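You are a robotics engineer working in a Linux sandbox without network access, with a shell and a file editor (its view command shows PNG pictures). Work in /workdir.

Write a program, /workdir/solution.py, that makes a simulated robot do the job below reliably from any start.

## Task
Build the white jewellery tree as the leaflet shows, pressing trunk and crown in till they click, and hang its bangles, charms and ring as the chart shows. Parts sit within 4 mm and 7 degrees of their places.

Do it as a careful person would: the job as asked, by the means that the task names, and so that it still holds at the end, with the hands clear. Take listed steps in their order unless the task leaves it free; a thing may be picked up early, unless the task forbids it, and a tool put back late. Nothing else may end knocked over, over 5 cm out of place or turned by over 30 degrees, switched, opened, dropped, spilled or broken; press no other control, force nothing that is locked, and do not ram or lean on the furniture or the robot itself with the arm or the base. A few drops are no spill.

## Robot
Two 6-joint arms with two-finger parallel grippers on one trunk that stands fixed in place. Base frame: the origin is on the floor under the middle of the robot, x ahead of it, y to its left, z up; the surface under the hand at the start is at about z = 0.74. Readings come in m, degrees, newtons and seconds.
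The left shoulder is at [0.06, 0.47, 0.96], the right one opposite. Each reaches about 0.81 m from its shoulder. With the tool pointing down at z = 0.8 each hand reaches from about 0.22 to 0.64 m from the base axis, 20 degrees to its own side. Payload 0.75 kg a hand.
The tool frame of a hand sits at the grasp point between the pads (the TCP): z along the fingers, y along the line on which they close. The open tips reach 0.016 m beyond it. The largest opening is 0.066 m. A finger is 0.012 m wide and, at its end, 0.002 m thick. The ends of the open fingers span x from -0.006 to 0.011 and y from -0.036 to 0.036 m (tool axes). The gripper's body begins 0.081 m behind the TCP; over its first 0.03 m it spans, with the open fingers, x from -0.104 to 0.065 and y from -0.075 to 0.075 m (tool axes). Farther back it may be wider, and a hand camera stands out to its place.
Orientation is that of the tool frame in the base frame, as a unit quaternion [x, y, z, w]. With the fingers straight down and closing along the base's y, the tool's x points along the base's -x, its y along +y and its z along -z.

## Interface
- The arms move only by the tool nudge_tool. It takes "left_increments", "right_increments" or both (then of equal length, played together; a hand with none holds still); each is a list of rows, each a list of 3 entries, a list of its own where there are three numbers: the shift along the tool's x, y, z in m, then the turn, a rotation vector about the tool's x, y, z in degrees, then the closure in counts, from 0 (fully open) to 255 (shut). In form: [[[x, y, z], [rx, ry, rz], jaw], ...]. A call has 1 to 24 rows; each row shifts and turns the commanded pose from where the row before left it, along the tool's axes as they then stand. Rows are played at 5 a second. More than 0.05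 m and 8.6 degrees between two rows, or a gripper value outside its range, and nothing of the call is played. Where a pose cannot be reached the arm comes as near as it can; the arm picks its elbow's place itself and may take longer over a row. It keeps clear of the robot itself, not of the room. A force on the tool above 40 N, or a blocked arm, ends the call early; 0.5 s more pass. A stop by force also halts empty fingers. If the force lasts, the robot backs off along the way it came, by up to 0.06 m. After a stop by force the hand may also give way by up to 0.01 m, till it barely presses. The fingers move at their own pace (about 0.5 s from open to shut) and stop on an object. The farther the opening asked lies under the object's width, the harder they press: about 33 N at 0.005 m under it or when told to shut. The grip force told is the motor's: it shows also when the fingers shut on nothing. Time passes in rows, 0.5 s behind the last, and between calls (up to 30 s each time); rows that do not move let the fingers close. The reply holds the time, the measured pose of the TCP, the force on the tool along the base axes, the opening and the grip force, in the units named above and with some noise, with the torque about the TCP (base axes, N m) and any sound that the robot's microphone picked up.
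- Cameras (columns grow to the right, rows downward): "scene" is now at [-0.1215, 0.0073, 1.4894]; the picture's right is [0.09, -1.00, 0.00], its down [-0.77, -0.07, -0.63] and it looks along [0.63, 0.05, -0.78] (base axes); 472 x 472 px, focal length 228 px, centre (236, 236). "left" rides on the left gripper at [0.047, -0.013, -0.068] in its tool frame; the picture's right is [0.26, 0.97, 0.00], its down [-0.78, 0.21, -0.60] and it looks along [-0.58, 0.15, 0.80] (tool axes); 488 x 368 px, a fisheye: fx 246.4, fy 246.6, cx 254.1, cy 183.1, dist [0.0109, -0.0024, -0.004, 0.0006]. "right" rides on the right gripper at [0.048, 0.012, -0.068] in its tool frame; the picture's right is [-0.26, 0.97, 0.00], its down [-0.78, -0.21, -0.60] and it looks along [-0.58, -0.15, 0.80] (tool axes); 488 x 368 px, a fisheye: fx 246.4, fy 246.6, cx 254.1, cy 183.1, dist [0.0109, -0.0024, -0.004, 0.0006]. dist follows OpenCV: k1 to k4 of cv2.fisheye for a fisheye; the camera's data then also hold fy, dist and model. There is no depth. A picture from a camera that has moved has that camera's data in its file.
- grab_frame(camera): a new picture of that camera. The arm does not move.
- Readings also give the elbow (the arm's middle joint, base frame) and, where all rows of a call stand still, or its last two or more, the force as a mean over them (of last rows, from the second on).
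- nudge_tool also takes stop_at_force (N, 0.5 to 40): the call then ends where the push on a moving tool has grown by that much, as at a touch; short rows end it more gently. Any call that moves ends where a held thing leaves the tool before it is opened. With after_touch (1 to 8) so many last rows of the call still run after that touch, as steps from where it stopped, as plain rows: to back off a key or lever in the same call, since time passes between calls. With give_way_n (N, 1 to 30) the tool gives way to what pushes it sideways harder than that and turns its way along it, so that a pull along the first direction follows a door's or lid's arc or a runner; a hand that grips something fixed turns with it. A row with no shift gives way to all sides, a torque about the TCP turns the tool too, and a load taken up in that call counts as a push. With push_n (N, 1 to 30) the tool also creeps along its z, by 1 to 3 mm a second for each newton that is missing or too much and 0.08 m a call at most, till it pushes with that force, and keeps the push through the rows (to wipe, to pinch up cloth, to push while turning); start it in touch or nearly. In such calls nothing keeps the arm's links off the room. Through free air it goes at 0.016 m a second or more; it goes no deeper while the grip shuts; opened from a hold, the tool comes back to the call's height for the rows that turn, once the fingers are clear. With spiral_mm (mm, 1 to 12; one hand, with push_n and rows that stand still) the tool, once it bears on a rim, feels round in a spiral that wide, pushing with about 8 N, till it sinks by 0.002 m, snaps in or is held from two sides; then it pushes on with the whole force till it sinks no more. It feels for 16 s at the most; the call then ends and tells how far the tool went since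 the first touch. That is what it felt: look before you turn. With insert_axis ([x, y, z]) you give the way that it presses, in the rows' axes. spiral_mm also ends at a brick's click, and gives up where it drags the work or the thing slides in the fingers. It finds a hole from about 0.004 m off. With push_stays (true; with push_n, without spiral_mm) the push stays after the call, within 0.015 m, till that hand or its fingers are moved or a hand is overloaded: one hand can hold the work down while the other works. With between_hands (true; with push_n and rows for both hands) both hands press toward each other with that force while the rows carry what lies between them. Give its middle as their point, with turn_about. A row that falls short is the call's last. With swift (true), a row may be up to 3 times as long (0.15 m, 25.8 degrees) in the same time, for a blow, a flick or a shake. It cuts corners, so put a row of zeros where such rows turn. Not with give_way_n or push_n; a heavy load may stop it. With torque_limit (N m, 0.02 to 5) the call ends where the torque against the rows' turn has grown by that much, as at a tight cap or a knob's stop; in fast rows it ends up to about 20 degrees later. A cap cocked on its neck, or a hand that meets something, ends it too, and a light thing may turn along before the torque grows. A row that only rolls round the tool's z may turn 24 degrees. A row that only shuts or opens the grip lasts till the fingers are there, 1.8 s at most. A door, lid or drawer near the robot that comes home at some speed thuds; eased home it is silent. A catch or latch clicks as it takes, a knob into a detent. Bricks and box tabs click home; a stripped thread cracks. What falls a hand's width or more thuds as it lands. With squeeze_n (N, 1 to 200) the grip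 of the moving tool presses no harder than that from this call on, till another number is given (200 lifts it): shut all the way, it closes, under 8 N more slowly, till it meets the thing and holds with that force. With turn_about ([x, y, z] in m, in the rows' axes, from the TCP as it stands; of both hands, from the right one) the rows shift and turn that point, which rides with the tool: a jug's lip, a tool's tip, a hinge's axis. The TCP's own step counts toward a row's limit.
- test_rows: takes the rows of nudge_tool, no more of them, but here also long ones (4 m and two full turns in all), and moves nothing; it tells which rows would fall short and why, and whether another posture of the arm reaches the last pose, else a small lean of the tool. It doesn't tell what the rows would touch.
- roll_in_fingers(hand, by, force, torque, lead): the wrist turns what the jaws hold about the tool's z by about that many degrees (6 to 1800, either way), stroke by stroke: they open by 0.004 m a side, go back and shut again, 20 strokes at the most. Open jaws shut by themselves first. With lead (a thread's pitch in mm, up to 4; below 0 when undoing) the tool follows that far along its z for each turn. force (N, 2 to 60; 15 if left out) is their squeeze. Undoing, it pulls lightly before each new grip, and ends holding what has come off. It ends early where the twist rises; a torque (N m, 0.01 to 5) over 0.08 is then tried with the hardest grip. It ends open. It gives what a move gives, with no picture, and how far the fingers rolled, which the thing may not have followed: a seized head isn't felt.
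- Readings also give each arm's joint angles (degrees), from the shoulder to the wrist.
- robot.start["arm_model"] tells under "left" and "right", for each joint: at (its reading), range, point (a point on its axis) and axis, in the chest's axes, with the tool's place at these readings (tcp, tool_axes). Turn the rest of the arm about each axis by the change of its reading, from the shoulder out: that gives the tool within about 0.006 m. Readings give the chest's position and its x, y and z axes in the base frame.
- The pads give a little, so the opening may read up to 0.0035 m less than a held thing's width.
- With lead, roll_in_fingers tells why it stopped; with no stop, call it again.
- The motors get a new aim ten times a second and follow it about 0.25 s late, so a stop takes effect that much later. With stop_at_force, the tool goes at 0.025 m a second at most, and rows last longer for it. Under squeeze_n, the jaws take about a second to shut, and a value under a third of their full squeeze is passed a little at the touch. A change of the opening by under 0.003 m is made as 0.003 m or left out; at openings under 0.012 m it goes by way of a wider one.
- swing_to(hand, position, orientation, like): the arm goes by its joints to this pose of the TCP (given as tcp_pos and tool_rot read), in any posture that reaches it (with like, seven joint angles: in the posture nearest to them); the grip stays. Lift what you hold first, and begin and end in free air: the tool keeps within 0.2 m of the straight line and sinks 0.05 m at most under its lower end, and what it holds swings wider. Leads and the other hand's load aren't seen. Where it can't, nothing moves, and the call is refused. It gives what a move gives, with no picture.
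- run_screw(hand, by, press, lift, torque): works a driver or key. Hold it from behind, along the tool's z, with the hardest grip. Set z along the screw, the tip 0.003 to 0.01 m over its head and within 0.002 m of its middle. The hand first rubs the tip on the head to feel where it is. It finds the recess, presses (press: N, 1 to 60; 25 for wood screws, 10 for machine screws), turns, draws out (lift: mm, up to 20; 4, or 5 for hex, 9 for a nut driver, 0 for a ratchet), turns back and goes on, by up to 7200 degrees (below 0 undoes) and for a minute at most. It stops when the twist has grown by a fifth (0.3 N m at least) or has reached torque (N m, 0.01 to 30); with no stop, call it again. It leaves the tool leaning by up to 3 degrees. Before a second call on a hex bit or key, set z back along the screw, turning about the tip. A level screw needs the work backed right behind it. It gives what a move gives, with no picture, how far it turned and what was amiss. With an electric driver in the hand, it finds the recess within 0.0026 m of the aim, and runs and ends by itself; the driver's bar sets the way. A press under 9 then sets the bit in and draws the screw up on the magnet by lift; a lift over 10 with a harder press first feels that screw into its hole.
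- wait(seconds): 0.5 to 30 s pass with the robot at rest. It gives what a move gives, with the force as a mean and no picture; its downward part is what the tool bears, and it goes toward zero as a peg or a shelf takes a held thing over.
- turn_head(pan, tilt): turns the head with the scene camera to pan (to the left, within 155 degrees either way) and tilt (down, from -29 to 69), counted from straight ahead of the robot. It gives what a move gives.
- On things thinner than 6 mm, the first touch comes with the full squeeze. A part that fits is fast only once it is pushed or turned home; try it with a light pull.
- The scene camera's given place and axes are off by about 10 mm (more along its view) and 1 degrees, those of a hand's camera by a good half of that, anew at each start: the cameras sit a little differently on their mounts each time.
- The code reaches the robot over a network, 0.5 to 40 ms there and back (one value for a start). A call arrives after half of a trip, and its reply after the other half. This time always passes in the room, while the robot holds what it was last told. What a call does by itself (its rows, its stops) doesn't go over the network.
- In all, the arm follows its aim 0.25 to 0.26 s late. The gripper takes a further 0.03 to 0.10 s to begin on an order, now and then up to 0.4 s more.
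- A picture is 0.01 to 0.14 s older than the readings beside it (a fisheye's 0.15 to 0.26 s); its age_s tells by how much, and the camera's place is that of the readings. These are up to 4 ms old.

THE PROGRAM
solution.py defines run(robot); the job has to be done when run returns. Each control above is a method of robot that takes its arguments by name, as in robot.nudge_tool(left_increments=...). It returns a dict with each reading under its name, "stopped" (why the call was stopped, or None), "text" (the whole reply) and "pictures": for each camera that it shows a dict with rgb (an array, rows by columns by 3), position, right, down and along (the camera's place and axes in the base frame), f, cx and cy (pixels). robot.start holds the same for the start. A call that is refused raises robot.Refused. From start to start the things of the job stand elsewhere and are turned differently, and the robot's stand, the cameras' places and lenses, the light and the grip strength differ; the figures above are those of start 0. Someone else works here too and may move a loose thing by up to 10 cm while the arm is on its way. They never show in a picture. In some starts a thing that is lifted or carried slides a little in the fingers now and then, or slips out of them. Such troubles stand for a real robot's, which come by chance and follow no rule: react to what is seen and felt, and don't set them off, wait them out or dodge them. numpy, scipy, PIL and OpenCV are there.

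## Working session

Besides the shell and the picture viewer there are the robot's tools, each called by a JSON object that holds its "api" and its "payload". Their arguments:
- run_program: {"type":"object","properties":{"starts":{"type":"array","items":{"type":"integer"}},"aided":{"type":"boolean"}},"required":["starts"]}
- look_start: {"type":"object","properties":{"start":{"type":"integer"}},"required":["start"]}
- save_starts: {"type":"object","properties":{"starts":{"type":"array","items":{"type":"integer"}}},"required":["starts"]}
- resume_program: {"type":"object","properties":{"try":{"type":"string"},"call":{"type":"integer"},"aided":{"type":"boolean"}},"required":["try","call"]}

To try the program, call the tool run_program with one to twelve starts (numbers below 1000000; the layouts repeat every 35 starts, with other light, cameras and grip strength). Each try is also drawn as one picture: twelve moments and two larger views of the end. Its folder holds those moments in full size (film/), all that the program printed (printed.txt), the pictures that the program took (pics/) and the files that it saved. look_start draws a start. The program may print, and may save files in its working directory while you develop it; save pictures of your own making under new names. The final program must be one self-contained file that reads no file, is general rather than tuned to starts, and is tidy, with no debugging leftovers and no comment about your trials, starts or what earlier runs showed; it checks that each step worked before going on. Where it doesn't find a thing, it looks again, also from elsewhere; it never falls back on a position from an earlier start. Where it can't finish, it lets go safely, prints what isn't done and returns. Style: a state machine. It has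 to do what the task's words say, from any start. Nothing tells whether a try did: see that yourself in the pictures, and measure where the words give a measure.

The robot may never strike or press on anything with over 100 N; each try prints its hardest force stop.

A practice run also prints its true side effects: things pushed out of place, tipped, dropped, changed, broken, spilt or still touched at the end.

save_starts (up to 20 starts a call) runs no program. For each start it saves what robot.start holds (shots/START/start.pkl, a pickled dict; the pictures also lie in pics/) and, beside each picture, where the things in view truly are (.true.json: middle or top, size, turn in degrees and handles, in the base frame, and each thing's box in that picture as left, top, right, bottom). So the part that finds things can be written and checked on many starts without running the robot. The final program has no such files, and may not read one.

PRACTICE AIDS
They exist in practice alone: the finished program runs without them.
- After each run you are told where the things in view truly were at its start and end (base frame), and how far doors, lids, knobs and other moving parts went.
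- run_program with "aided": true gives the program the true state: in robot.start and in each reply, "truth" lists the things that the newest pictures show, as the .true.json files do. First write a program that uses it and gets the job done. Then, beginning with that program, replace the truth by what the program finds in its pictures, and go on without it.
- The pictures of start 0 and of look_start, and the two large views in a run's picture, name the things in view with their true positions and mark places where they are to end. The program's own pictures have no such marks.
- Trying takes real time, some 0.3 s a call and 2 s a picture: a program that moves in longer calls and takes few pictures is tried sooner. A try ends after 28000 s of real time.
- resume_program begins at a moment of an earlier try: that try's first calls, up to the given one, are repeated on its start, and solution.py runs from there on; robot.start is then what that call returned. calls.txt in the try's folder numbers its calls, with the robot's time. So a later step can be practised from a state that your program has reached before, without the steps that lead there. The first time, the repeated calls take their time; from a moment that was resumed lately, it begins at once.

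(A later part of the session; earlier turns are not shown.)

```bash
cd /workdir && cat src/parts.py src/vision.py
```

```text
# ------------------------------------------------------ the kit (sizes in mm)

TABLE = 0.74

# Length, radius, turn of the arms, half sides of the peg and of the socket; long to short.
TRUNKS = ((89.8, 11.0, 24, (4.3, 5.9), (4.12, 5.63)),
          (75.3, 10.27, -26, (3.7, 5.3), (3.59, 4.91)),
          (60.0, 9.5, 22, (3.2, 4.7), (3.06, 4.26)))
CUP_REACH, CUP_DROP, CROWN_TURN, PEG = 38, 15.5, -31, 14.5
# Each bough's stem, and how far out its dip lies; all boughs are alike from their dips on.
BOUGHS = ((((0, 11.7, 23.1), (0, 31.9, 27.9), (0, 55.6, 29.3)), 79.5),
          (((0, 11.1, 22.4), (0, 24.5, 27.6), (0, 38.1, 29.7)), 61.1),
          (((0, 6.9, 18.0), (0, 18.5, 28.0), (0, 22.4, 29.4)), 45.3))
DIP_HEIGHT = 26.2
BOUGH_END = ((0, -14.4, 0), (0, 14.4, 0), (0, 28.0, 9.1), (-1.8, 36.5, 17.0), (-2.0, 42.7, 24.0), (-1.3, 49.5, 33.0))
TWIGS = (((0.8, 26.1, 7.1), (5.8, 43.4, 9.0), (7.2, 50.6, 12.2)),
         ((-1.2, -53.7, 3.2), (-2.5, -48.7, 11.7), (-4.5, -46.4, 25.5)))
CROWN_ARM = ((0, 31.7), (10.4, 48.1), (18.3, 56.7), (29.7, 64.5), (39.9, 61.9), (56.8, 62.2), (68.5, 71.1), (76.6, 81.0))
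CROWN_TWIG = ((2.3, -0.6, 72.7), (-8.7, 4.8, 89.2), (-11.7, 6.7, 99.3))
HEART = ((3.1, -16.4), (9.4, -16.5), (14.0, -19.5), (15.0, -24.7), (12.9, -29.4), (0, -42.0))
SQUARE = ((6.2, -16.8), (13.3, -16.8), (13.3, -43.2), (0, -43.2))
# Place and half side of the wooden holders for the trunks, the crown and the spur.
HOLDERS = ((-115, 130, 15.7), (-115, 20, 15.0), (-115, -85, 14.6), (-105, -205, 14.0), (125, 160, 14.0))
HOLDER_TOP, MAT_TOP = 26.2, 11
FOOT_PLACE = (55.3, 0, 32.6)


def tray_shape():
    shape = Shape(WOOD, 5)
    shape.box(0, 0, 160, 370, 0, MAT_TOP)
    shape.outline((0, 0, MAT_TOP), 152.9, 363.0, outward=-1)
    for x, y, half in HOLDERS:
        shape.block(x, y, half, half, MAT_TOP, HOLDER_TOP)
    shape.block(2.6, 215.3, 130.6, 13.0, MAT_TOP, 26.5)
    shape.block(28.4, -267, 33.6, 65.8, MAT_TOP, 22.2)
    shape.block(120.4, -267, 33.4, 65.8, MAT_TOP, 22.0)
    shape.block(-61.8, -322.6, 21.3, 31.2, MAT_TOP, 32.5)
    return shape


def foot_shape():
    shape = Shape(WHITE, 3)
    shape.block(-15, 0, 60.3, 102.7, -22, 0, sides=False)
    shape.outline((0, 0, 0), 4.78, 6.41, outward=-1)
    shape.outline((-55, 0, 0), 3.65, 3.65, outward=-1)
    return shape


def trunk_shape(length, radius, turn, peg, socket):
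    shape = Shape()
    shape.drum(0, length, radius, radius - 0.38)
    shape.outline((0, 0, length), *socket, outward=-1)
    shape.peg(*peg, PEG)
    for side in (1, -1):
        out = side * rot(EZ * rad(turn))[:, 1]
        cup, bend = CUP_REACH * out + (length - CUP_DROP) * EZ, 24.5 * out + (length - 43.3) * EZ
        shape.rod(cup, cup - 19 * EZ, 8.1, flat_ends=True)
        shape.rod(cup - 19 * EZ, cup - 24.2 * EZ, 8.1, 4.9)
        shape.circle(cup, 8.1, EZ)
        shape.outline(cup, 3.55, 3.55, turn, -1)
        shape.rod((length - 51.5) * EZ, bend, 4.92)
        shape.rod(bend, cup - 21.3 * EZ, 4.92)
    return shape


def crown_shape():
    shape = Shape()
    shape.rod((0, 0, 0), (0, 0, 31.7), 8.65, 8.37, flat_ends=True)
    shape.circle(np.zeros(3), 8.65)
    shape.ball((0, 0, 31.7), 8.37)
    shape.limb(np.outer((31.7, 60, 85, 108.5), EZ), 4.02, 3.6, 2.63, 2.53)
    shape.peg(2.9, 4.1, PEG)
    for turn in (CROWN_TURN, CROWN_TURN + 180):
        side = yawed((0, 0, 0), turn)
        shape.limb(apply(side, np.insert(CROWN_ARM, 0, 0, axis=1)), 3.95, 2.57, 2.03)
        shape.limb(apply(side, CROWN_TWIG), 1.77)
    return shape


def bough_shape(spine, twigs):
    shape = Shape()
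    shape.rod((0, 0, 0), spine[0], 7.75, 7.12, flat_ends=True)
    shape.circle(np.zeros(3), 7.75)
    shape.ball(spine[0], 7.12)
    shape.peg(3.27, 3.27, PEG)
    shape.limb(spine, 6.0, 3.93, 3.8, 3.45, 2.95, 3.14, 2.87, 2.69, 2.25, 2.46)
    for twig in twigs:
        shape.limb(twig, 1.62, 1.82)
    return shape


def spur_shape():
    shape = Shape()
    shape.drum(0, 7.3, 11.5, 11.5)
    shape.beads = np.zeros((0, 4))
    shape.fill(7.7 * compass(12) + 3.65 * EZ, 4.1)
    shape.limb(np.outer((7.3, 30, 43.3), EZ), 6.93, 6.25, 3.7)
    shape.peg(3.27, 3.27, PEG)
    return shape


def band_shape(colour, *size):
    shape = Shape(colour)
    shape.band(*size)
    return shape


def charm_shape(metal, plate):
    shape = band_shape(metal, 15.7, 13.8, 3.6)
    shape.box(0, -25, 10, 7, -2, 2)
    outline = np.array(plate + tuple((-x, y) for x, y in plate[-2::-1]))
    for a, b in itertools.pairwise(np.insert(outline, 2, 0, axis=1)):
        shape.fill(0.88 * np.linspace(a, b, 2 + int(norm(b - a) / 5))[1:] - 3.5 * EY, 2.2)
        for face in (EZ, -EZ):
            shape.line(a + 2.2 * face, b + 2.2 * face, unit(cross(EZ, b - a)), face, ANY, rim=True)
    shape.fill(grid((-5, 0, 5), (-23, -28, -33), [0]), 2.2)
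    return shape


# ------------------------------------------------------------------- grasps

GRASP = np.dtype([("T", float, (4, 4)), ("width", float), ("cost", float)])


def pinches(centre, closing, toward, tilts, width, cost, depths=(8, 4)):
    """Tool poses that close along a direction on a place (mm), tilted about that direction."""
    tilt, side, depth = grid(rad(tilts), (1, -1), depths).T[..., None]
    y, z = side * closing, np.cos(tilt) * toward + np.sin(tilt) * cross(closing, toward)
    x = cross(y, z)
    grasps = np.zeros(len(x), GRASP)
    place = np.divide(centre, 1e3) - PAD_MIDDLE * x - (FINGER_TIP - depth / 1e3) * z
    grasps["T"][:, :3], grasps["T"][:, 3, 3] = np.stack([x, y, z, place], -1), 1
    grasps["width"], grasps["cost"] = width / 1e3, cost + 1.5 * (depth[:, 0] != depths[0])
    return grasps


def round_pinches(centre, axis, up, width, cost, depths=(8, 4), step=15):
    """Grasps across a round stretch, from all sides; some of them close exactly level."""
    level = unit(cross(axis, up + [0, 2e-3, 3e-3]))
    tilts = [tilt for tilt in np.arange(-165, 166, step) if abs(tilt) >= 15]
    return np.concatenate([pinches(centre, rot(axis * turn) @ level, -axis, tilts, width, cost, depths)
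                           for turn in rad(np.arange(0, 180, step))])


def rim_pinches(radius, width, cost, depths):
    """Grasps on both faces of a ring's rim."""
    return np.concatenate([pinches(radius * out, EZ, -out, (-40, -20, 0, 20, 40), width, cost, depths)
                           for out in compass(24)])


def wall_pinches(radius, wall, cost):
    """Grasps on the inside and outside of a band's wall."""
    return np.concatenate([pinches(radius * out + 2 * end, out, -end, (-45, -20, 0, 20, 45), wall, cost, (5,))
                           for out in compass(24) for end in (EZ, -EZ)])


def turns_about_z(count, overturned=False):
    turns = [yawed((0, 0, 0), 360 * k / count) for k in range(count)]
    return np.array(turns + [T @ pose(R=rot(np.pi * EX)) for T in turns] * overturned)


def mm(*values):
    return np.array(values, float) / 1e3


class Part(Node):
    """A loose part: how it may be gripped, where the kit keeps it and where it has to go.

    The seat is its final pose on its support; the way is the list of offsets from there
    (in the support's axes) through which it is brought in.
    """

    symmetries, skews, skew_cost = turns_about_z(1), (0,), 0
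    peg, clicks, slack = 0.0, False, 0.001

    def __init__(self, name, shape, slot, support, seat, way):
        super().__init__(np.eye(4), shape)
        self.name, self.slot, self.support, self.seat, self.way = name, slot, support, seat, np.array(way)
        self.found = self.placed = False

    @property
    def goal(self):
        return self.support.T @ self.seat

    def endings(self):
        """The turns against its seat in which the part may be left, and the dislike of each."""
        turns = np.array([pose(R=rot(rad(skew) * EY)) @ self.symmetries for skew in self.skews])
        return turns.reshape(-1, 4, 4), np.repeat(np.square(self.skews) * self.skew_cost, len(self.symmetries))

    def way_out(self):
        """The lift that frees the part: along its peg if that points down, else straight up."""
        return 0.04 * (self.T[:3, 2] if self.peg and self.T[2, 2] > 0.99 else EZ)

    def nearest_turn(self, T):
        """The one of the equivalent forms of a pose that is nearest to the part's own."""
        forms = T @ self.symmetries
        return forms[np.einsum("nij,ij->n", forms[:, :3, :3], self.T[:3, :3]).argmax()]


class Trunk(Part):
    symmetries = turns_about_z(2)
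    peg, clicks = PEG / 1e3, True

    def __init__(self, name, size, support, height):
        self.length, self.radius, self.turn = TRUNKS[size][:3]
        super().__init__(name, trunk_shape(*TRUNKS[size]), pose(mm(*HOLDERS[size][:2], HOLDER_TOP)),
                         support, pose(mm(0, 0, height)), [mm(0, 0, 26), mm(0, 0, 0)])

    def grasps(self, up):
        return np.concatenate([round_pinches(z * EZ, EZ, up, 2 * self.radius, 0)
                               for z in np.linspace(14, self.length - 10, 4)])


class Crown(Part):
    symmetries = turns_about_z(2)
    peg, clicks = PEG / 1e3, True

    def __init__(self, support):
        super().__init__("crown", crown_shape(), pose(mm(*HOLDERS[3][:2], HOLDER_TOP)),
                         support, pose(mm(0, 0, support.length)), [mm(0, 0, 26), mm(0, 0, 0)])

    def grasps(self, up):
        out = rot(EZ * rad(CROWN_TURN))[:, 1]
        return np.concatenate([round_pinches(z * EZ, EZ, up, width, cost)
                               for z, width, cost in ((13, 16.8, 0), (23, 16.8, 0), (60, 7, 3))]
                              + [round_pinches(r * out + 62 * EZ, out, up, 5.5, 5) for r in (-48, 48)])


class Bough(Part):
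    peg = PEG / 1e3

    def __init__(self, name, size, rank, support, side):
        stem, reach = BOUGHS[size]
        self.dip = np.array([0, reach, DIP_HEIGHT])
        self.spine = np.vstack([12 * EZ, stem, self.dip + BOUGH_END])
        cup = yawed(mm(0, 0, support.length - CUP_DROP), support.turn + 90 * (1 + SIDE[side]))
        super().__init__(name, bough_shape(self.spine, [self.dip + twig for twig in TWIGS[:2 - size]]),
                         pose(mm(-115.4 + 47.2 * rank, 215.8, 27.6), rot(-rad(3.3) * EX)),
                         support, cup @ pose(mm(0, CUP_REACH, 0)), [mm(0, 0, 24), mm(0, 0, 0)])

    def grasps(self, up):
        grasps = [round_pinches(9 * EZ, EZ, up, 14.8, 0, (6, 3), step=7.5)]
        for y, width, cost, step in ((11, 8, 1, 7.5), (18, 7.6, 1, 15), (self.dip[1] - 7, 6.2, 1, 15),
                                     (self.dip[1] + 7, 6.2, 1, 15), (self.dip[1] + 39, 5, 2, 15)):
            a, b = np.transpose([np.interp([y - 2, y + 2], self.spine[:, 1], values) for values in self.spine.T])
            grasps.append(round_pinches((a + b) / 2, unit(b - a), up, width, cost, (5,), step))
        return np.concatenate(grasps)


class Spur(Part):
    symmetries = turns_about_z(4)
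    peg = PEG / 1e3

    def __init__(self, foot):
        super().__init__("spur", spur_shape(), pose(mm(*HOLDERS[4][:2], HOLDER_TOP)),
                         foot, pose(mm(-55, 0, 0)), [mm(0, 0, 24), mm(0, 0, 0)])

    def grasps(self, up):
        return np.concatenate([round_pinches(z * EZ, EZ, up, width, cost)
                               for z, width, cost in ((4, 23, 3), (22, 13, 0), (29, 12.5, 0), (37, 10, 2))])


class Ring(Part):
    symmetries = turns_about_z(24, overturned=True)

    def __init__(self, spur):
        super().__init__("green ring", band_shape(GREEN, 12.2, 9.25, 9.2), None, spur, pose(mm(0, 0, 12.3)),
                         [mm(0, 0, 52), mm(0, 0, 28), mm(0, 0, 5)])

    def grasps(self, up):
        return np.concatenate([round_pinches(z * EZ, EZ, up, 25, 0, (6, 4)) for z in (-4, 0, 4)]
                              + [rim_pinches(11, 10, 2, (4,))])


class Bangle(Part):
    symmetries, skews, skew_cost = turns_about_z(24, overturned=True), (0, -15, 15, -30, 30), 0.015
    slack = 0.004

    def __init__(self, name, colour, slot, bough):
        upright = rot(np.pi / 2 * EX)
        super().__init__(name, band_shape(colour, 32.26, 29.54, 11.1), pose(mm(*slot, 43), upright),
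                         bough, pose((bough.dip - 26.3 * EZ) / 1e3, upright),
                         [mm(2, 76, 44), mm(2, 42, 42), mm(0, 0, 20), mm(0, 0, 3)])

    def grasps(self, up):
        return np.concatenate([rim_pinches(31, 12, 0, (6,)), wall_pinches(31, 3.2, 1.5)])


class Charm(Part):
    symmetries = np.array([np.eye(4), pose(R=rot(np.pi * EY))])
    skews, skew_cost, slack = (0, -15, 15, -30, 30, -45, 45), 0.005, 0.002

    def __init__(self, name, metal, plate, slot, crown, side):
        arm, upright = yawed((0, 0, 0), CROWN_TURN + 90 * (1 + SIDE[side])), rot(np.pi / 2 * EX)
        super().__init__(name, charm_shape(metal, plate), pose(mm(*slot, 54.5), upright),
                         crown, arm @ pose(mm(0, 48.5, 51), upright),
                         apply(arm, [mm(0, 44, 31), mm(0, 27, 28), mm(0, 13, 15), mm(0, 0, 8), mm(0, 0, 2)]))

    def grasps(self, up):
        return np.concatenate([rim_pinches(14.7, 4.4, 0.5, (4,)),
                               pinches((0, -30, 0), EZ, EY, range(-120, 121, 15), 4.4, 0, (3,))])


def kit(foot):
    """All the parts in the leaflet's order, each bound for its place on the chart."""
    sizes, trunks = ("long", "medium", "short"), []
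    for size, word in enumerate(sizes):
        trunks.append(Trunk(word + " trunk", size, *((trunks[-1], trunks[-1].length) if trunks else (foot, 0))))
    crown, spur = Crown(trunks[-1]), Spur(foot)
    boughs = {(word, side): Bough(f"{word} {side} bough", size, 2 * size + k, trunks[size], side)
              for size, word in enumerate(sizes) for k, side in enumerate(("right", "left"))}
    bangles = [Bangle(name + " bangle", colour, slot, boughs[place]) for name, colour, slot, place in (
        ("teal", TEAL, (120, -267), ("long", "left")), ("purple", PURPLE, (120, -215), ("long", "right")),
        ("yellow", YELLOW, (28, -215), ("medium", "left")), ("red", RED, (120, -319), ("medium", "right")),
        ("orange", ORANGE, (28, -319), ("short", "left")), ("blue", BLUE, (28, -267), ("short", "right")))]
    charms = [Charm("square charm", SILVER, SQUARE, (-62, -345), crown, "left"),
              Charm("heart charm", GOLD, HEART, (-62, -300), crown, "right")]
    return trunks + [crown] + list(boughs.values()) + [spur, Ring(spur)] + bangles + charms


# ---------------------------------------------------------------- pictures

HUES = {GOLD: (41, 9, 0.5), RED: (353, 9, 0.55), ORANGE: (18, 7, 0.62), YELLOW: (46, 9, 0.58),
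        GREEN: (138, 18, 0.35), TEAL: (176, 14, 0.4), BLUE: (214, 12, 0.52), PURPLE: (312, 22, 0.35)}


def likeness(rgb, material):
    """How much white-balanced colours look like a material (0 to 1)."""
    if material == ANY:
        return np.ones(rgb.shape[:-1], np.float32)
    r, g, b = np.moveaxis(rgb + 6, -1, 0)
    value = (r + g + b) / 3 - 6
    if material == DARK:
        return ramp(value, 90, 55)
    if material in HUES:
        hue, spread, least = HUES[material]
        hsv = cv2.cvtColor(np.float32(rgb + 2).reshape(-1, 1, 3), cv2.COLOR_RGB2HSV).reshape(rgb.shape)
        return (ramp(np.abs((hsv[..., 0] - hue + 180) % 360 - 180), 1.6 * spread, 0.8 * spread)
                * ramp(hsv[..., 1], least - 0.1, least + 0.05) * ramp(hsv[..., 2], 15, 35))
    warmth, plain = np.log(r / b), ramp(np.abs(np.log(g * g / (r * b))), 0.3, 0.15)
    if material == WOOD:
        return plain * ramp(warmth, 0.12, 0.3)
    if material == SILVER:
        return plain * ramp(warmth, 0.5, 0.3) * ramp(warmth, -0.25, -0.1)
    return plain * ramp(warmth, 0.30, 0.17) * ramp(warmth, -0.2, -0.08) * ramp(value, 35, 60)


def sample_image(image, uv):
    shape = uv.shape[:-1]
    flat = uv.reshape(-1, 2).astype(np.float32)
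    width = 512
    padded = np.zeros((len(flat) // width + 1) * width * 2, np.float32).reshape(-1, 2)
    padded[:len(flat)] = flat
    got = cv2.remap(image, padded.reshape(-1, width, 2), None, cv2.INTER_LINEAR,
                    borderMode=cv2.BORDER_REPLICATE)
    return got.reshape((-1,) + image.shape[2:])[:len(flat)].reshape(shape + image.shape[2:])


class View:
    """One picture, its lens and the frame of its camera."""

    def __init__(self, picture, node=None, balance=(1, 1, 1)):
        self.raw = np.asarray(picture["rgb"], np.uint8)
        self.focal = np.array([picture["f"], picture.get("fy", picture["f"])], float)
        self.centre = np.array([picture["cx"], picture["cy"]], float) - 0.5
        self.dist = np.array(picture["dist"], float) if picture.get("model") == "fisheye" else None
        self.told = pose(picture["position"], frame(picture["along"], picture["right"]))
        self.node = node or Node(self.told)
        self.size = np.array(self.raw.shape[1::-1])
        self.clear = np.zeros(self.raw.shape[:2], np.uint8)
        self.clear[2:-2, 2:-2] = 1
        if self.dist is not None:
            v, u = np.indices(self.clear.shape)
            self.clear[np.hypot(u - self.centre[0], v - self.centre[1]) > 1.02 * self.focal[0]] = 0
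        self.depth = 9 * np.float32(self.clear)
        self.set_balance(balance)

    def set_balance(self, balance):
        self.balance = balance
        self.rgb = cv2.GaussianBlur(np.float32(self.raw), (0, 0), 0.6) * np.float32(balance)
        self._oriented = {}

    def cover(self, corners):
        """Note that the convex hull of some points of the robot blocks the view."""
        local = apply(inv(self.node.T), corners)
        a, b = np.triu_indices(len(local), 1)
        s = np.linspace(0, 1, 9)[:, None, None]
        local = (local[a] + s * (local[b] - local[a])).reshape(-1, 3)
        local = local[local[:, 2] > 0.1 * norm(local, axis=1)]
        if len(local) > 2:
            rim = unit(local[cv2.convexHull(np.float32(local[:, :2] / local[:, 2:]), returnPoints=False)[:, 0]])
            rim = np.swapaxes(rim + s * (np.roll(rim, -1, 0) - rim), 0, 1).reshape(-1, 3)
            mask, polygon = np.zeros_like(self.clear), [np.int32(np.rint(self.pixels(rim)))]
            cv2.polylines(cv2.fillPoly(mask, polygon, 1), polygon, True, 1, 5)
            self.depth[mask > 0] = np.minimum(self.depth[mask > 0], np.median(norm(local, axis=1)) - 0.03)

    def pixels(self, local):
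        """Picture places of points given in the camera's frame."""
        if self.dist is None:
            return local[..., :2] / np.maximum(local[..., 2:], 1e-3) * self.focal + self.centre
        r = np.hypot(local[..., 0], local[..., 1]) + 1e-12
        a = np.arctan2(r, local[..., 2])
        s, k = np.minimum(a * a, 1.7), self.dist
        bent = a * (1 + s * (k[0] + s * (k[1] + s * (k[2] + s * k[3]))))
        return local[..., :2] * (bent / r)[..., None] * self.focal + self.centre

    def project(self, points):
        return self.pixels(apply(inv(self.node.T), points))

    def rays(self, uv):
        xy = (np.asarray(uv, float) - self.centre) / self.focal
        if self.dist is None:
            local = unit(np.concatenate([xy, np.ones_like(xy[..., :1])], -1))
        else:
            bent = a = norm(xy, axis=-1, keepdims=True) + 1e-12
            for _ in range(4):
                a = bent / np.polyval(np.r_[self.dist[::-1], 1], a * a)
            local = np.concatenate([xy / bent * np.sin(a), np.cos(a)], -1)
        return local @ self.node.T[:3, :3].T

    def on_plane(self, uv, z):
        eye, rays = self.node.T[:3, 3], self.rays(uv)
        return eye + rays * (z - eye[2]) / np.minimum(rays[..., 2:], -1e-3)

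    def cells(self, uv):
        """Row and column indices of picture places, held within the picture."""
        at = np.clip(np.rint(uv), 0, self.size - 1).astype(np.intp)
        return at[..., 1], at[..., 0]

    def shows(self, uv, distance):
        """Whether the view is free of the robot at these places, as far as a distance."""
        return self.depth[self.cells(uv)] > distance

    def oriented(self, blur):
        """Nearness to an edge, for each of eight directions of its normal."""
        if blur not in self._oriented:
            level = np.log(self.rgb + 25)
            gx, gy = cv2.Sobel(level, -1, 1, 0) / 8, cv2.Sobel(level, -1, 0, 1) / 8
            maps = []
            for turn in np.arange(8) * np.pi / 8:
                c, s = np.float32(np.cos(turn)), np.float32(np.sin(turn))
                across, along = gx * c + gy * s, gy * c - gx * s
                e = np.maximum(np.sqrt(dot(across, across)) - 1.5 * np.sqrt(dot(along, along)) - 0.01, 0)
                e = e / (e + 0.08) * (self.depth > 0.1)
                if blur > 1:
                    e = cv2.dilate(e, np.ones((3, 3), np.uint8), iterations=int(blur) // 2)
                maps.append(cv2.GaussianBlur(e, (0, 0), 0.6 * blur))
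            self._oriented[blur] = np.array(maps)
        return self._oriented[blur]


class Outline:
    """The samples of one body's outline that one view should show."""

    def __init__(self, view, body, occluders):
        self.view, self.body = view, body
        camera = view.node.T
        relative = inv(camera) @ body.T
        rows, R = body.shape.samples, relative[:3, :3].T
        centre, tangent, radius = apply(relative, rows[:, 0:3]), rows[:, 3:6] @ R, rows[:, 12]
        aside = cross(tangent, centre)
        reach = norm(aside, axis=1) + 1e-9
        aside /= reach[:, None]
        sine = np.clip(np.abs(radius) / reach, 0, 0.9)
        point = (centre + aside * (radius * np.sqrt(1 - sine ** 2))[:, None]
                 + cross(tangent, aside) * (np.abs(radius) * sine)[:, None])
        out = rows[:, 6:9] @ R + aside * np.sign(radius)[:, None]
        uv, distance = view.pixels(point), norm(point, axis=1)
        facing = dot(rows[:, 9:12] @ R, point) / distance
        keep = (view.shows(uv, distance) & (point[:, 2] > 0.005) & (sine < 0.8)
                & np.where(rows[:, 15], facing * dot(out, point) < 0, facing <= -0.1 * norm(rows[:, 9:12], axis=1)))
        if keep.any():
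            keep[keep] = ~hidden(camera[:3, 3], apply(camera, point[keep]), occluders)
        rows, point, tangent, out = rows[keep], point[keep], tangent[keep], out[keep]
        self.index, self.uv, self.distance = np.flatnonzero(keep), uv[keep], distance[keep]
        self.points = apply(camera, point)
        slope = (view.pixels(point[:, None] + 1e-6 * np.eye(3)) - self.uv[:, None]) / 1e-6
        run = np.einsum("ni,nij->nj", tangent, slope)
        self.normal = unit(run[:, ::-1] * [1, -1])
        self.normal *= np.where(np.einsum("ni,nij,nj->n", out, slope, self.normal) < 0, -1, 1)[:, None]
        self.gradient = np.einsum("nij,nj->ni", slope, self.normal) @ camera[:3, :3].T
        self.weight = np.minimum(norm(run, axis=1) * rows[:, 13] / 5, 1)
        self.material = rows[:, 14].astype(int)

    def find_edges(self, reach, most=4):
        """Offsets (px) and merits of the likeliest edges along each sample's normal."""
        view, steps = self.view, np.arange(-reach - 1.5, reach + 1.6, 0.5)
        line = self.uv[:, None] + steps[:, None] * self.normal[:, None]
        beside = (self.normal[:, ::-1] * [1, -1])[:, None]
        colour = sample_image(view.rgb, np.array([line - beside, line, line + beside])).mean(0)
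        change = norm(colour[:, 2:] - colour[:, :-2], axis=2)
        before, here, after = change[:, :-2], change[:, 1:-1], change[:, 2:]
        contrast = np.maximum(here - 1.5, 0) / (colour[:, 2:-2].mean(2) + 25)
        inside, fitting = colour[:, np.maximum(np.arange(len(steps) - 4) - 1, 0)], np.zeros_like(here)
        for material in np.unique(self.material):
            fitting[self.material == material] = likeness(inside[self.material == material], material)
        peak = (here >= before) & (here > after) & view.shows(line[:, 2:-2], self.distance[:, None])
        merit = peak * contrast ** 2 / (contrast ** 2 + 0.07 ** 2) * (0.15 + 0.85 * fitting)
        place = steps[2:-2] + 0.25 * (before - after) / np.minimum(before - 2 * here + after, -1e-6)
        best, self.filled = np.argsort(-merit, axis=1)[:, :most], fitting[:, fitting.shape[1] // 2]
        self.merit = np.take_along_axis(merit, best, 1)
        self.offset = np.clip(np.take_along_axis(place, best, 1), -reach - 2, reach + 2)
        return self

    def slopes(self, node):
        """How the samples move along their normals as the node moves in its own axes."""
        sign = (node in self.body.lineage()) - (node in self.view.node.lineage())
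        if not sign:
            return np.zeros((len(self.uv), 6))
        T = node.T
        return sign * np.hstack([self.gradient @ T[:3, :3],
                                 cross(self.points - T[:3, 3], self.gradient) @ T[:3, :3]])

    def support(self, within=1.0):
        """For each sample, how well an edge bears it out (0 to 1)."""
        return (self.merit * np.exp(-0.5 * (self.offset / within) ** 2)).max(1)


def assign(offset, merit, moved, spread):
    """Soft choice among each sample's edges: the offset aimed at and the trust in it."""
    share = merit * np.exp(-0.5 * ((offset - moved[:, None]) / spread) ** 2)
    total = share.sum(1)
    return (share * offset).sum(1) / (total + 1e-9), total / (total + 0.15)


def fit(pairs, free, occluders, reaches, start=None, noise=0.7):
    """Move the free nodes till the outlines of (view, body) pairs lie on edges.

    Each node's pose and covariance at the call are its prior; the first may start a
    step away from there. Gives the outlines at the end and the nodes' joint covariance.
    """
    priors = [inv(node.local) for node in free]
    if start is not None:
        free[0].local = free[0].local @ untwist(start)
    stiffness = np.zeros((6 * len(free),) * 2)
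    for k, node in enumerate(free):
        stiffness[6 * k:6 * k + 6, 6 * k:6 * k + 6] = np.linalg.inv(node.cov)
    outlines, normal = [], stiffness
    for reach in reaches:
        outlines = [o.find_edges(reach) for o in (Outline(v, b, occluders) for v, b in pairs) if len(o.uv)]
        if not outlines:
            break
        J = np.vstack([np.hstack([o.slopes(node) for node in free]) for o in outlines])
        offset, merit = np.vstack([o.offset for o in outlines]), np.vstack([o.merit for o in outlines])
        weight = np.concatenate([o.weight for o in outlines])
        pull = stiffness @ np.concatenate([twist(p @ node.local) for p, node in zip(priors, free)])
        step = np.zeros(6 * len(free))
        for spread in np.geomspace(reach / 2, max(0.5, reach / 6), 8):
            aim, trust = assign(offset, merit, J @ step, spread)
            w = weight * trust / max(noise, 0.7 * spread) ** 2
            normal = (J.T * w) @ J + stiffness
            step = np.linalg.solve(normal, J.T @ (w * aim) - pull)
        for k, node in enumerate(free):
            node.local = node.local @ untwist(step[6 * k:])
        for o, moved in zip(outlines, np.split(J @ step, np.cumsum([len(o.uv) for o in outlines]))):
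            o.offset -= moved[:, None]
            o.uv = o.uv + moved[:, None] * o.normal
    return outlines, np.linalg.inv(normal)


def agreement(outlines, body=None, view=None):
    """The share of the outlines that edges bear out, and their weight."""
    chosen = [o for o in outlines if body in (None, o.body) and view in (None, o.view)]
    total = sum(o.weight.sum() for o in chosen)
    return sum((o.weight * o.support()).sum() for o in chosen) / (total + 1e-6), total


def filling(outlines, body=None):
    """The share of the outlines that have the right colour on their inner side."""
    chosen = [o for o in outlines if body in (None, o.body)]
    return sum(o.weight @ o.filled for o in chosen) / (sum(o.weight.sum() for o in chosen) + 1e-6)


def direction_bins(normal):
    return np.rint(np.arctan2(normal[..., 1], normal[..., 0]) * 8 / np.pi).astype(np.intp) % 8


def search(outlines, node, steps, blur):
    """Edge scores of the outlines for each of many small steps of one node."""
    score = np.zeros(len(steps))
    for o in outlines:
        sign = (node in o.body.lineage()) - (node in o.view.node.lineage())
        if not sign or not len(o.uv):
            continue
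        every = max(1, len(o.uv) // 150)
        local = apply(inv(node.T), o.points[::every])
        moved = local + sign * (steps[:, None, :3] + cross(steps[:, None, 3:], local[None]))
        cells = o.view.cells(o.view.pixels(apply(inv(o.view.node.T) @ node.T, moved)))
        score += every * o.view.oriented(blur)[(direction_bins(o.normal[::every]),) + cells] @ o.weight[::every]
    return score
```

```bash
cd /workdir && cat exp/dev.py mk.py exp/e9.py tmp/lib.py tmp/l.sh tmp/sh.py tmp/z.py tmp/ed.py tmp/w.py
```

```text
# ================= development harness (never part of the final program)
import os, pickle, sys, time, traceback, types, glob
class Pick(pickle.Pickler):
    def persistent_id(s, o):
        if isinstance(o, (type, types.FunctionType)) and globals().get(o.__name__) is o: return ('g', o.__name__)
        if isinstance(o, (Tap, Replay)): return ('robot',)
        if isinstance(o, np.ndarray) and id(o) in dev.files: return ('pic', dev.files[id(o)][0])
    def reducer_override(s, o):
        if isinstance(o, View):
            d = {k: v for k, v in o.__dict__.items() if k not in ('rgb', '_oriented', 'depth', 'clear') and not k.startswith('_')}
            d['depth'] = cv2.imencode('.png', np.uint16(np.clip(o.depth, 0, 9) * 1000))[1]
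            d['clear'] = cv2.imencode('.png', o.clear)[1]
            return (new_view, (), d, None, None, set_view)
        return NotImplemented
def new_view(): return View.__new__(View)
def set_view(v, d):
    v.__dict__.update(d); v.depth = np.float32(cv2.imdecode(d['depth'], -1)) / 1000; v.clear = cv2.imdecode(d['clear'], -1)
    v.set_balance(v.balance)
class Unpick(pickle.Unpickler):
    def persistent_load(s, p):
        if p[0] == 'g': return globals()[p[1]]
        if p[0] == 'robot': return dev.robot
        f = p[1] if os.path.exists(p[1]) else sorted(glob.glob('/workdir/runs/*/' + os.path.basename(p[1])))[0]
        a = np.load(f); dev.keep(a, p[1]); return a
class Tap:
    def __init__(s, robot): s.r = robot; s.start = robot.start; s.Refused = robot.Refused
    def __getattr__(s, name):
        if name.startswith('__'): raise AttributeError(name)
        def call(**a):
            dev.n += 1
            try: rep = getattr(s.r, name)(**a)
            except s.Refused as e:
                dev.record(name, a, str(e)); dev.note('REFUSED', name, str(e)[:200]); raise
            dev.record(name, a, rep)
            return rep
        return call
class Replay:
    class Refused(Exception): pass
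    class End(BaseException): pass
    def __init__(s, run, n=0):
        s.f = open(run + '/log.pkl', 'rb'); s.n = n; s.start = Unpick(s.f).load()['rep']
    def __getattr__(s, name):
        if name.startswith('__'): raise AttributeError(name)
        def call(**a):
            while True:
                try: e = Unpick(s.f).load()
                except EOFError: raise s.End('end of log')
                if e['n'] > s.n and (e['name'] == name or name == 'grab_frame' or e['name'] == 'grab_frame'): break
            if e['name'] != name or a.get('camera') != e['args'].get('camera'): raise s.End('diverged at %d: %s for %s' % (e['n'], e['name'], name))
            s.n = dev.n = e['n']
            if isinstance(e['rep'], str): raise s.Refused(e['rep'])
            dev.heed(e['rep']); return e['rep']
        return call
class Dev:
    def __init__(s): s.n = 0; s.files = {}; s.out = sys.stdout; s.log = None; s.robot = None; s.clock = 0; s.truth = {}; s.dir = '/workdir/tmp/dev/'; s.t0 = time.time(); s.stop = None; s.shown = []
    def keep(s, a, f):
        import weakref
        k = id(a); s.files[k] = (f, weakref.ref(a, lambda _: s.files.pop(k, None)))
    def heed(s, rep):
        s.clock = rep.get('clock', s.clock)
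        if rep.get('truth'): s.things = rep['truth']
        for t in rep.get('truth') or []: s.truth[t['name']] = t
        extra = {k: v for k, v in rep.items() if v and not k.startswith(('left', 'right', 'chest', 'head', 'text', 'pic', 'truth', 'clock', 'taken'))}
        if extra: s.note('REPLY', str(extra)[:300])
    def record(s, name, a, rep):
        if not isinstance(rep, str):
            for c, p in rep.get('pictures', {}).items():
                f = '%s_%04d_%s.npy' % (s.tag, s.n, c); p['rgb'] = np.array(p['rgb'], np.uint8); np.save(f, p['rgb']); s.keep(p['rgb'], f)
            s.heed(rep); rep = {k: ({c: dict(p) for c, p in v.items()} if k == 'pictures' else v) for k, v in rep.items()}
        Pick(s.log).dump(dict(n=s.n, name=name, args=a, rep=rep)); s.log.flush()
    def note(s, *a): print('%4d %6.1f' % (s.n, s.clock), *a, file=s.out, flush=True)
    def show(s, views, outs, label=''):
        f = s.dir + 'v%04d_%s.jpg' % (s.n, label.replace(' ', '_')[:30]); s.shown.append(f)
        cv2.imwrite(f, np.hstack([draw(v, outs, 2, '%d %s' % (s.n, label))[:736] if v.dist is not None else draw(v, outs, 2, label)[104:840] for v in views]))
    def checkpoint(s, job):
        s.note('=====', job.state.name, job.part.name if job.part else '', 'wall %.0f cpu %.0f' % (time.time() - s.t0, time.process_time()))
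        if s.log:
            with open('c%04d.pkl' % s.n, 'wb') as f: Pick(f).dump((job, random.bit_generator.state, s.truth))
        if s.stop and eval(s.stop, globals(), dict(job=job, n=s.n, state=job.state.name, part=job.part.name if job.part else '')): raise Replay.End('stop')
    def cheat(s, scene):
        y = [t for t in s.truth.values() if t['name'].startswith('yellow')][0]['centre']; d = scene.tray.T[:3, 3] - [y[0] - .028, y[1] + .215, .74]
        for part in scene.parts:
            t = s.truth.get({'spur': 'ring spur', 'green ring': 'green resin ring'}.get(part.name))
            if t: part.local = yawed(t['centre'] + d - (0.0185 * EZ if part.peg else 0), t['yaw']); part.found = True; part.doubt(2, 3)
    def load(s, path):
        job, state, s.truth = Unpick(open(path, 'rb')).load(); random.bit_generator.state = state
        s.n = int(path[-8:-4])
        for p, new in zip(job.scene.parts, kit(job.scene.foot)):
            for k, v in new.__dict__.items():
                if k in ('shape', 'slot', 'seat', 'way', 'spine', 'dip', 'length') or not hasattr(p, k): setattr(p, k, v)
        if s.robot is not None:
            fresh = Job(s.robot)
            for old, new in zip([job, job.scene] + job.scene.arms, [fresh, fresh.scene] + fresh.scene.arms):
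                for k, v in new.__dict__.items():
                    if k == 'gripper' or not hasattr(old, k): setattr(old, k, v)
        return job
    def replay(s, run, n):
        run = glob.glob('/workdir/runs/%s*' % run)[0]; os.makedirs(s.dir, exist_ok=True); s.robot = Replay(run, n)
        return s.load('%s/c%04d.pkl' % (run, n))
dev = Dev()
def run(robot):
    dev.out = open('out.txt', 'w'); dev.log = open('log.pkl', 'wb'); dev.dir = ''; dev.tag = 'p%08x' % np.random.default_rng().integers(1 << 32)
    dev.robot = Tap(robot); dev.stop = STOP
    try:
        job = dev.load(RESUME) if RESUME else None
        dev.record('start', {}, robot.start)
        job = job or Job(dev.robot)
        globals().get('experiment', Job.run)(job)
    except Replay.End: pass
    except Exception: dev.note(traceback.format_exc()); print(traceback.format_exc()[-600:])
    dev.note('end wall %.0f cpu %.0f' % (time.time() - dev.t0, time.process_time()))
#!/usr/bin/env python3
"""mk.py final | mk.py [resume=RUN:CALL] [stop=EXPR] [exp=NAME]"""
import sys,re,glob
a=dict(x.split('=',1) for x in sys.argv[1:] if '=' in x)
src=''.join(open(f'/workdir/src/{f}.py').read() for f in open('/workdir/src/ORDER').read().split())
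if 'final' in sys.argv:
    src=''.join(l for l in src.splitlines(True) if not re.match(r'\s*dev\.',l))
    assert not re.search(r'\bdev\b',src)
else:
    res=None
    if 'resume' in a:
        r,n=a['resume'].split(':');res='%s/c%04d.pkl'%(glob.glob('/workdir/runs/%s*'%r)[0],int(n));open(res)
    src+='\n'+open('/workdir/exp/draw.py').read()+open('/workdir/exp/dev.py').read()+'RESUME=%r\nSTOP=%r\n'%(res,a.get('stop'))
    if 'exp' in a: src+=open('/workdir/exp/%s.py'%a['exp']).read()
compile(src,'solution.py','exec');open('/workdir/solution.py','w').write(src);print(len(src.splitlines()),'lines')
def experiment(job):
    part, arm = job.part, job.holder
    def tip(): return apply(part.T, -part.peg * EZ)
    def state(tag):
        before = job.offset(); l0 = part.local
        job.check_hold(arm, arm.other, beside=[part.support])
        dev.note(tag, before * 1e3, job.offset() * 1e3, 'tilt', deg(rotvec(inv(part.goal) @ part.T)), 'slip', deg(rotvec(part.local @ inv(l0))), arm.reply[arm.hand + '_contact_force'], arm.urge)
    arm.glide(shifted(arm.tool.T, 0.004 * EZ)); state('first')
    for bias in ((0, 0), (0.8, 0), (0, -1.2), (-1.6, 0), (0, 2), (0, 0)):
        dev.note('BIAS', bias); b = mm(*bias, 0)
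        arm.settle(job.tool_for((part.peg + 0.005) * EZ + b), 0.0015, tip()); state('hover')
        for k in range(13):
            h = job.offset()[2]
            if h < 0.0006 or arm.urge[1] > 3 or gap(part.goal, part.T)[1] > 8: break
            arm.correct(job.tool_for((h - (0.002 if h > 0.011 else 0.003)) * EZ + b * (h > 0.011)), apply(part.local, -part.peg * EZ)); state('down')
        arm.glide(shifted(arm.tool.T, (0.023 - job.offset()[2]) * EZ), pace=0.005); arm.rest(); state('out')
import pickle,sys,time,json,os,glob
SRC=open('/workdir/src/ORDER').read().split()
for f in SRC: exec(compile(open(f'/workdir/src/{f}.py').read(),f'/workdir/src/{f}.py','exec'))
exec(open('/workdir/exp/draw.py').read())
def loadpics(run):
    L=pickle.load(open(run+'/log.pkl','rb'));out=[];last=None
    for e in L:
        if 'left_tcp_pos' in e['rep']: last=e
        if e['name']=='grab_frame':
            c,p=list(e['rep']['pictures'].items())[0]; out.append(dict(cam=c,pic=p,rep=last['rep']))
    return out
exec(compile(open('/workdir/exp/dev.py').read(),'/workdir/exp/dev.py','exec'))
def entries(run):
    f=open(glob.glob('/workdir/runs/%s*'%run)[0]+'/log.pkl','rb')
    while True:
        try: yield Unpick(f).load()
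        except EOFError: return
#!/bin/bash
# l.sh RUN [from to] : compact log
f=$(ls -d /workdir/runs/$1*|head -1)/out.txt
if [ -z "$2" ]; then grep -vE "locate .* True|settle|stay|travel|arm_model|stops so far|CHOOSE|===== VERIFY|===== INSPECT|===== BRING" $f | cut -c1-170
else awk -v a=$2 -v b=$3 '($1+0>=a && $1+0<=b) || $1+0==0' $f | grep -vE "arm_model|stay|travel|BEGIN|REPLY \{'stops" | cut -c1-170; fi
import sys,glob,cv2,numpy as np
# sh.py RUN scale pattern-or-range...
d=sys.argv[1];d='tmp/dev' if d=='dev' else glob.glob('runs/%s*'%d)[0];s=float(sys.argv[2]);F=[]
for p in sys.argv[3:]:
    A=sorted(glob.glob(d+'/v*.jpg'))
    if p[0].isdigit():
        lo,hi=(p.split('-')*2)[:2];F+=[f for f in A if int(lo)<=int(f.split('/')[-1][1:5])<=int(hi)]
    else: F+=[f for f in A if p in f.split('/')[-1]]
ims=[]
for f in F:
    im=cv2.imread(f)
    for k in range(0,im.shape[1]-100,976): ims.append(cv2.resize(im[:,k:k+976],None,fx=s,fy=s,interpolation=cv2.INTER_AREA))
h=max(i.shape[0] for i in ims);w=max(i.shape[1] for i in ims);c=max(1,min(len(ims),2000//w));r=-(-len(ims)//c)
M=np.zeros((h*r,w*c,3),'u1')
for k,i in enumerate(ims): M[k//c*h:k//c*h+i.shape[0],k%c*w:k%c*w+i.shape[1]]=i
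cv2.imwrite('tmp/a.png',M);print(len(ims),M.shape)
import sys,glob,cv2,numpy as np
# z.py RUN n:x,y,half ...   zoomed raw crops
d=glob.glob('runs/%s*'%sys.argv[1])[0];ims=[]
for a in sys.argv[2:]:
    n,*r=a.split(':');im=np.load(glob.glob(d+'/p*_%04d_*.npy'%int(n))[0])[...,::-1]
    if r:
        x,y,h=eval(r[0]);im=cv2.resize(cv2.getRectSubPix(im,(2*h,2*h),(x,y)),(480,480),interpolation=cv2.INTER_CUBIC)
    else: im=cv2.resize(im,(640,480),interpolation=cv2.INTER_CUBIC)
    cv2.putText(im,n,(3,20),0,.6,(0,255,255),2);ims.append(im)
w=max(i.shape[1] for i in ims);c=min(len(ims),1950//w);M=np.zeros((480*-(-len(ims)//c),w*c,3),'u1')
for k,i in enumerate(ims): M[k//c*480:k//c*480+480,k%c*w:k%c*w+i.shape[1]]=i
cv2.imwrite('tmp/a.png',M)
def sub(f,*pairs):
    p='/workdir/src/%s.py'%f;s=open(p).read()
    for a,b in zip(pairs[::2],pairs[1::2]):
        if isinstance(a,tuple):
            i=s.index(a[0]);j=s.index(a[1],i+1) if a[1] else len(s);s=s[:i]+b+s[j:]
        else:
            assert s.count(a)==1,(f,a,s.count(a));s=s.replace(a,b)
    open(p,'w').write(s)
exec(open('tmp/lib.py').read())
def track(run):
    cmd={};q={};out=[];clock=0
    for e in entries(run):
        r=e['rep']
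        if e['name']=='grab_frame' or isinstance(r,str): continue
        for h in HANDS:
            qn=read_joints(h,r)
            if e['name']=='swing_to' and e['args']['hand']==h: cmd[h]=pose(e['args']['position'],Rotation.from_quat(e['args']['orientation']).as_matrix())
            rows=e['args'].get(h+'_increments')
            if rows and h in cmd:
                def ik(T): c=postures(h,T)[0];return c[norm(c-qn,axis=1).argmin()]
                a0=ik(cmd[h])
                for p,w,j in rows: cmd[h]=cmd[h]@pose(p,rot(rad(w)))
                out.append(dict(n=e['n'],h=h,rows=len(rows),moving=sum(norm(p)+norm(w)>0 for p,w,j in rows),a0=a0,a=ik(cmd[h]),q0=q[h],q=qn,f=r[h+'_contact_force'],dt=r['clock']-clock))
            q[h]=qn
        clock=r['clock']
    return out
```

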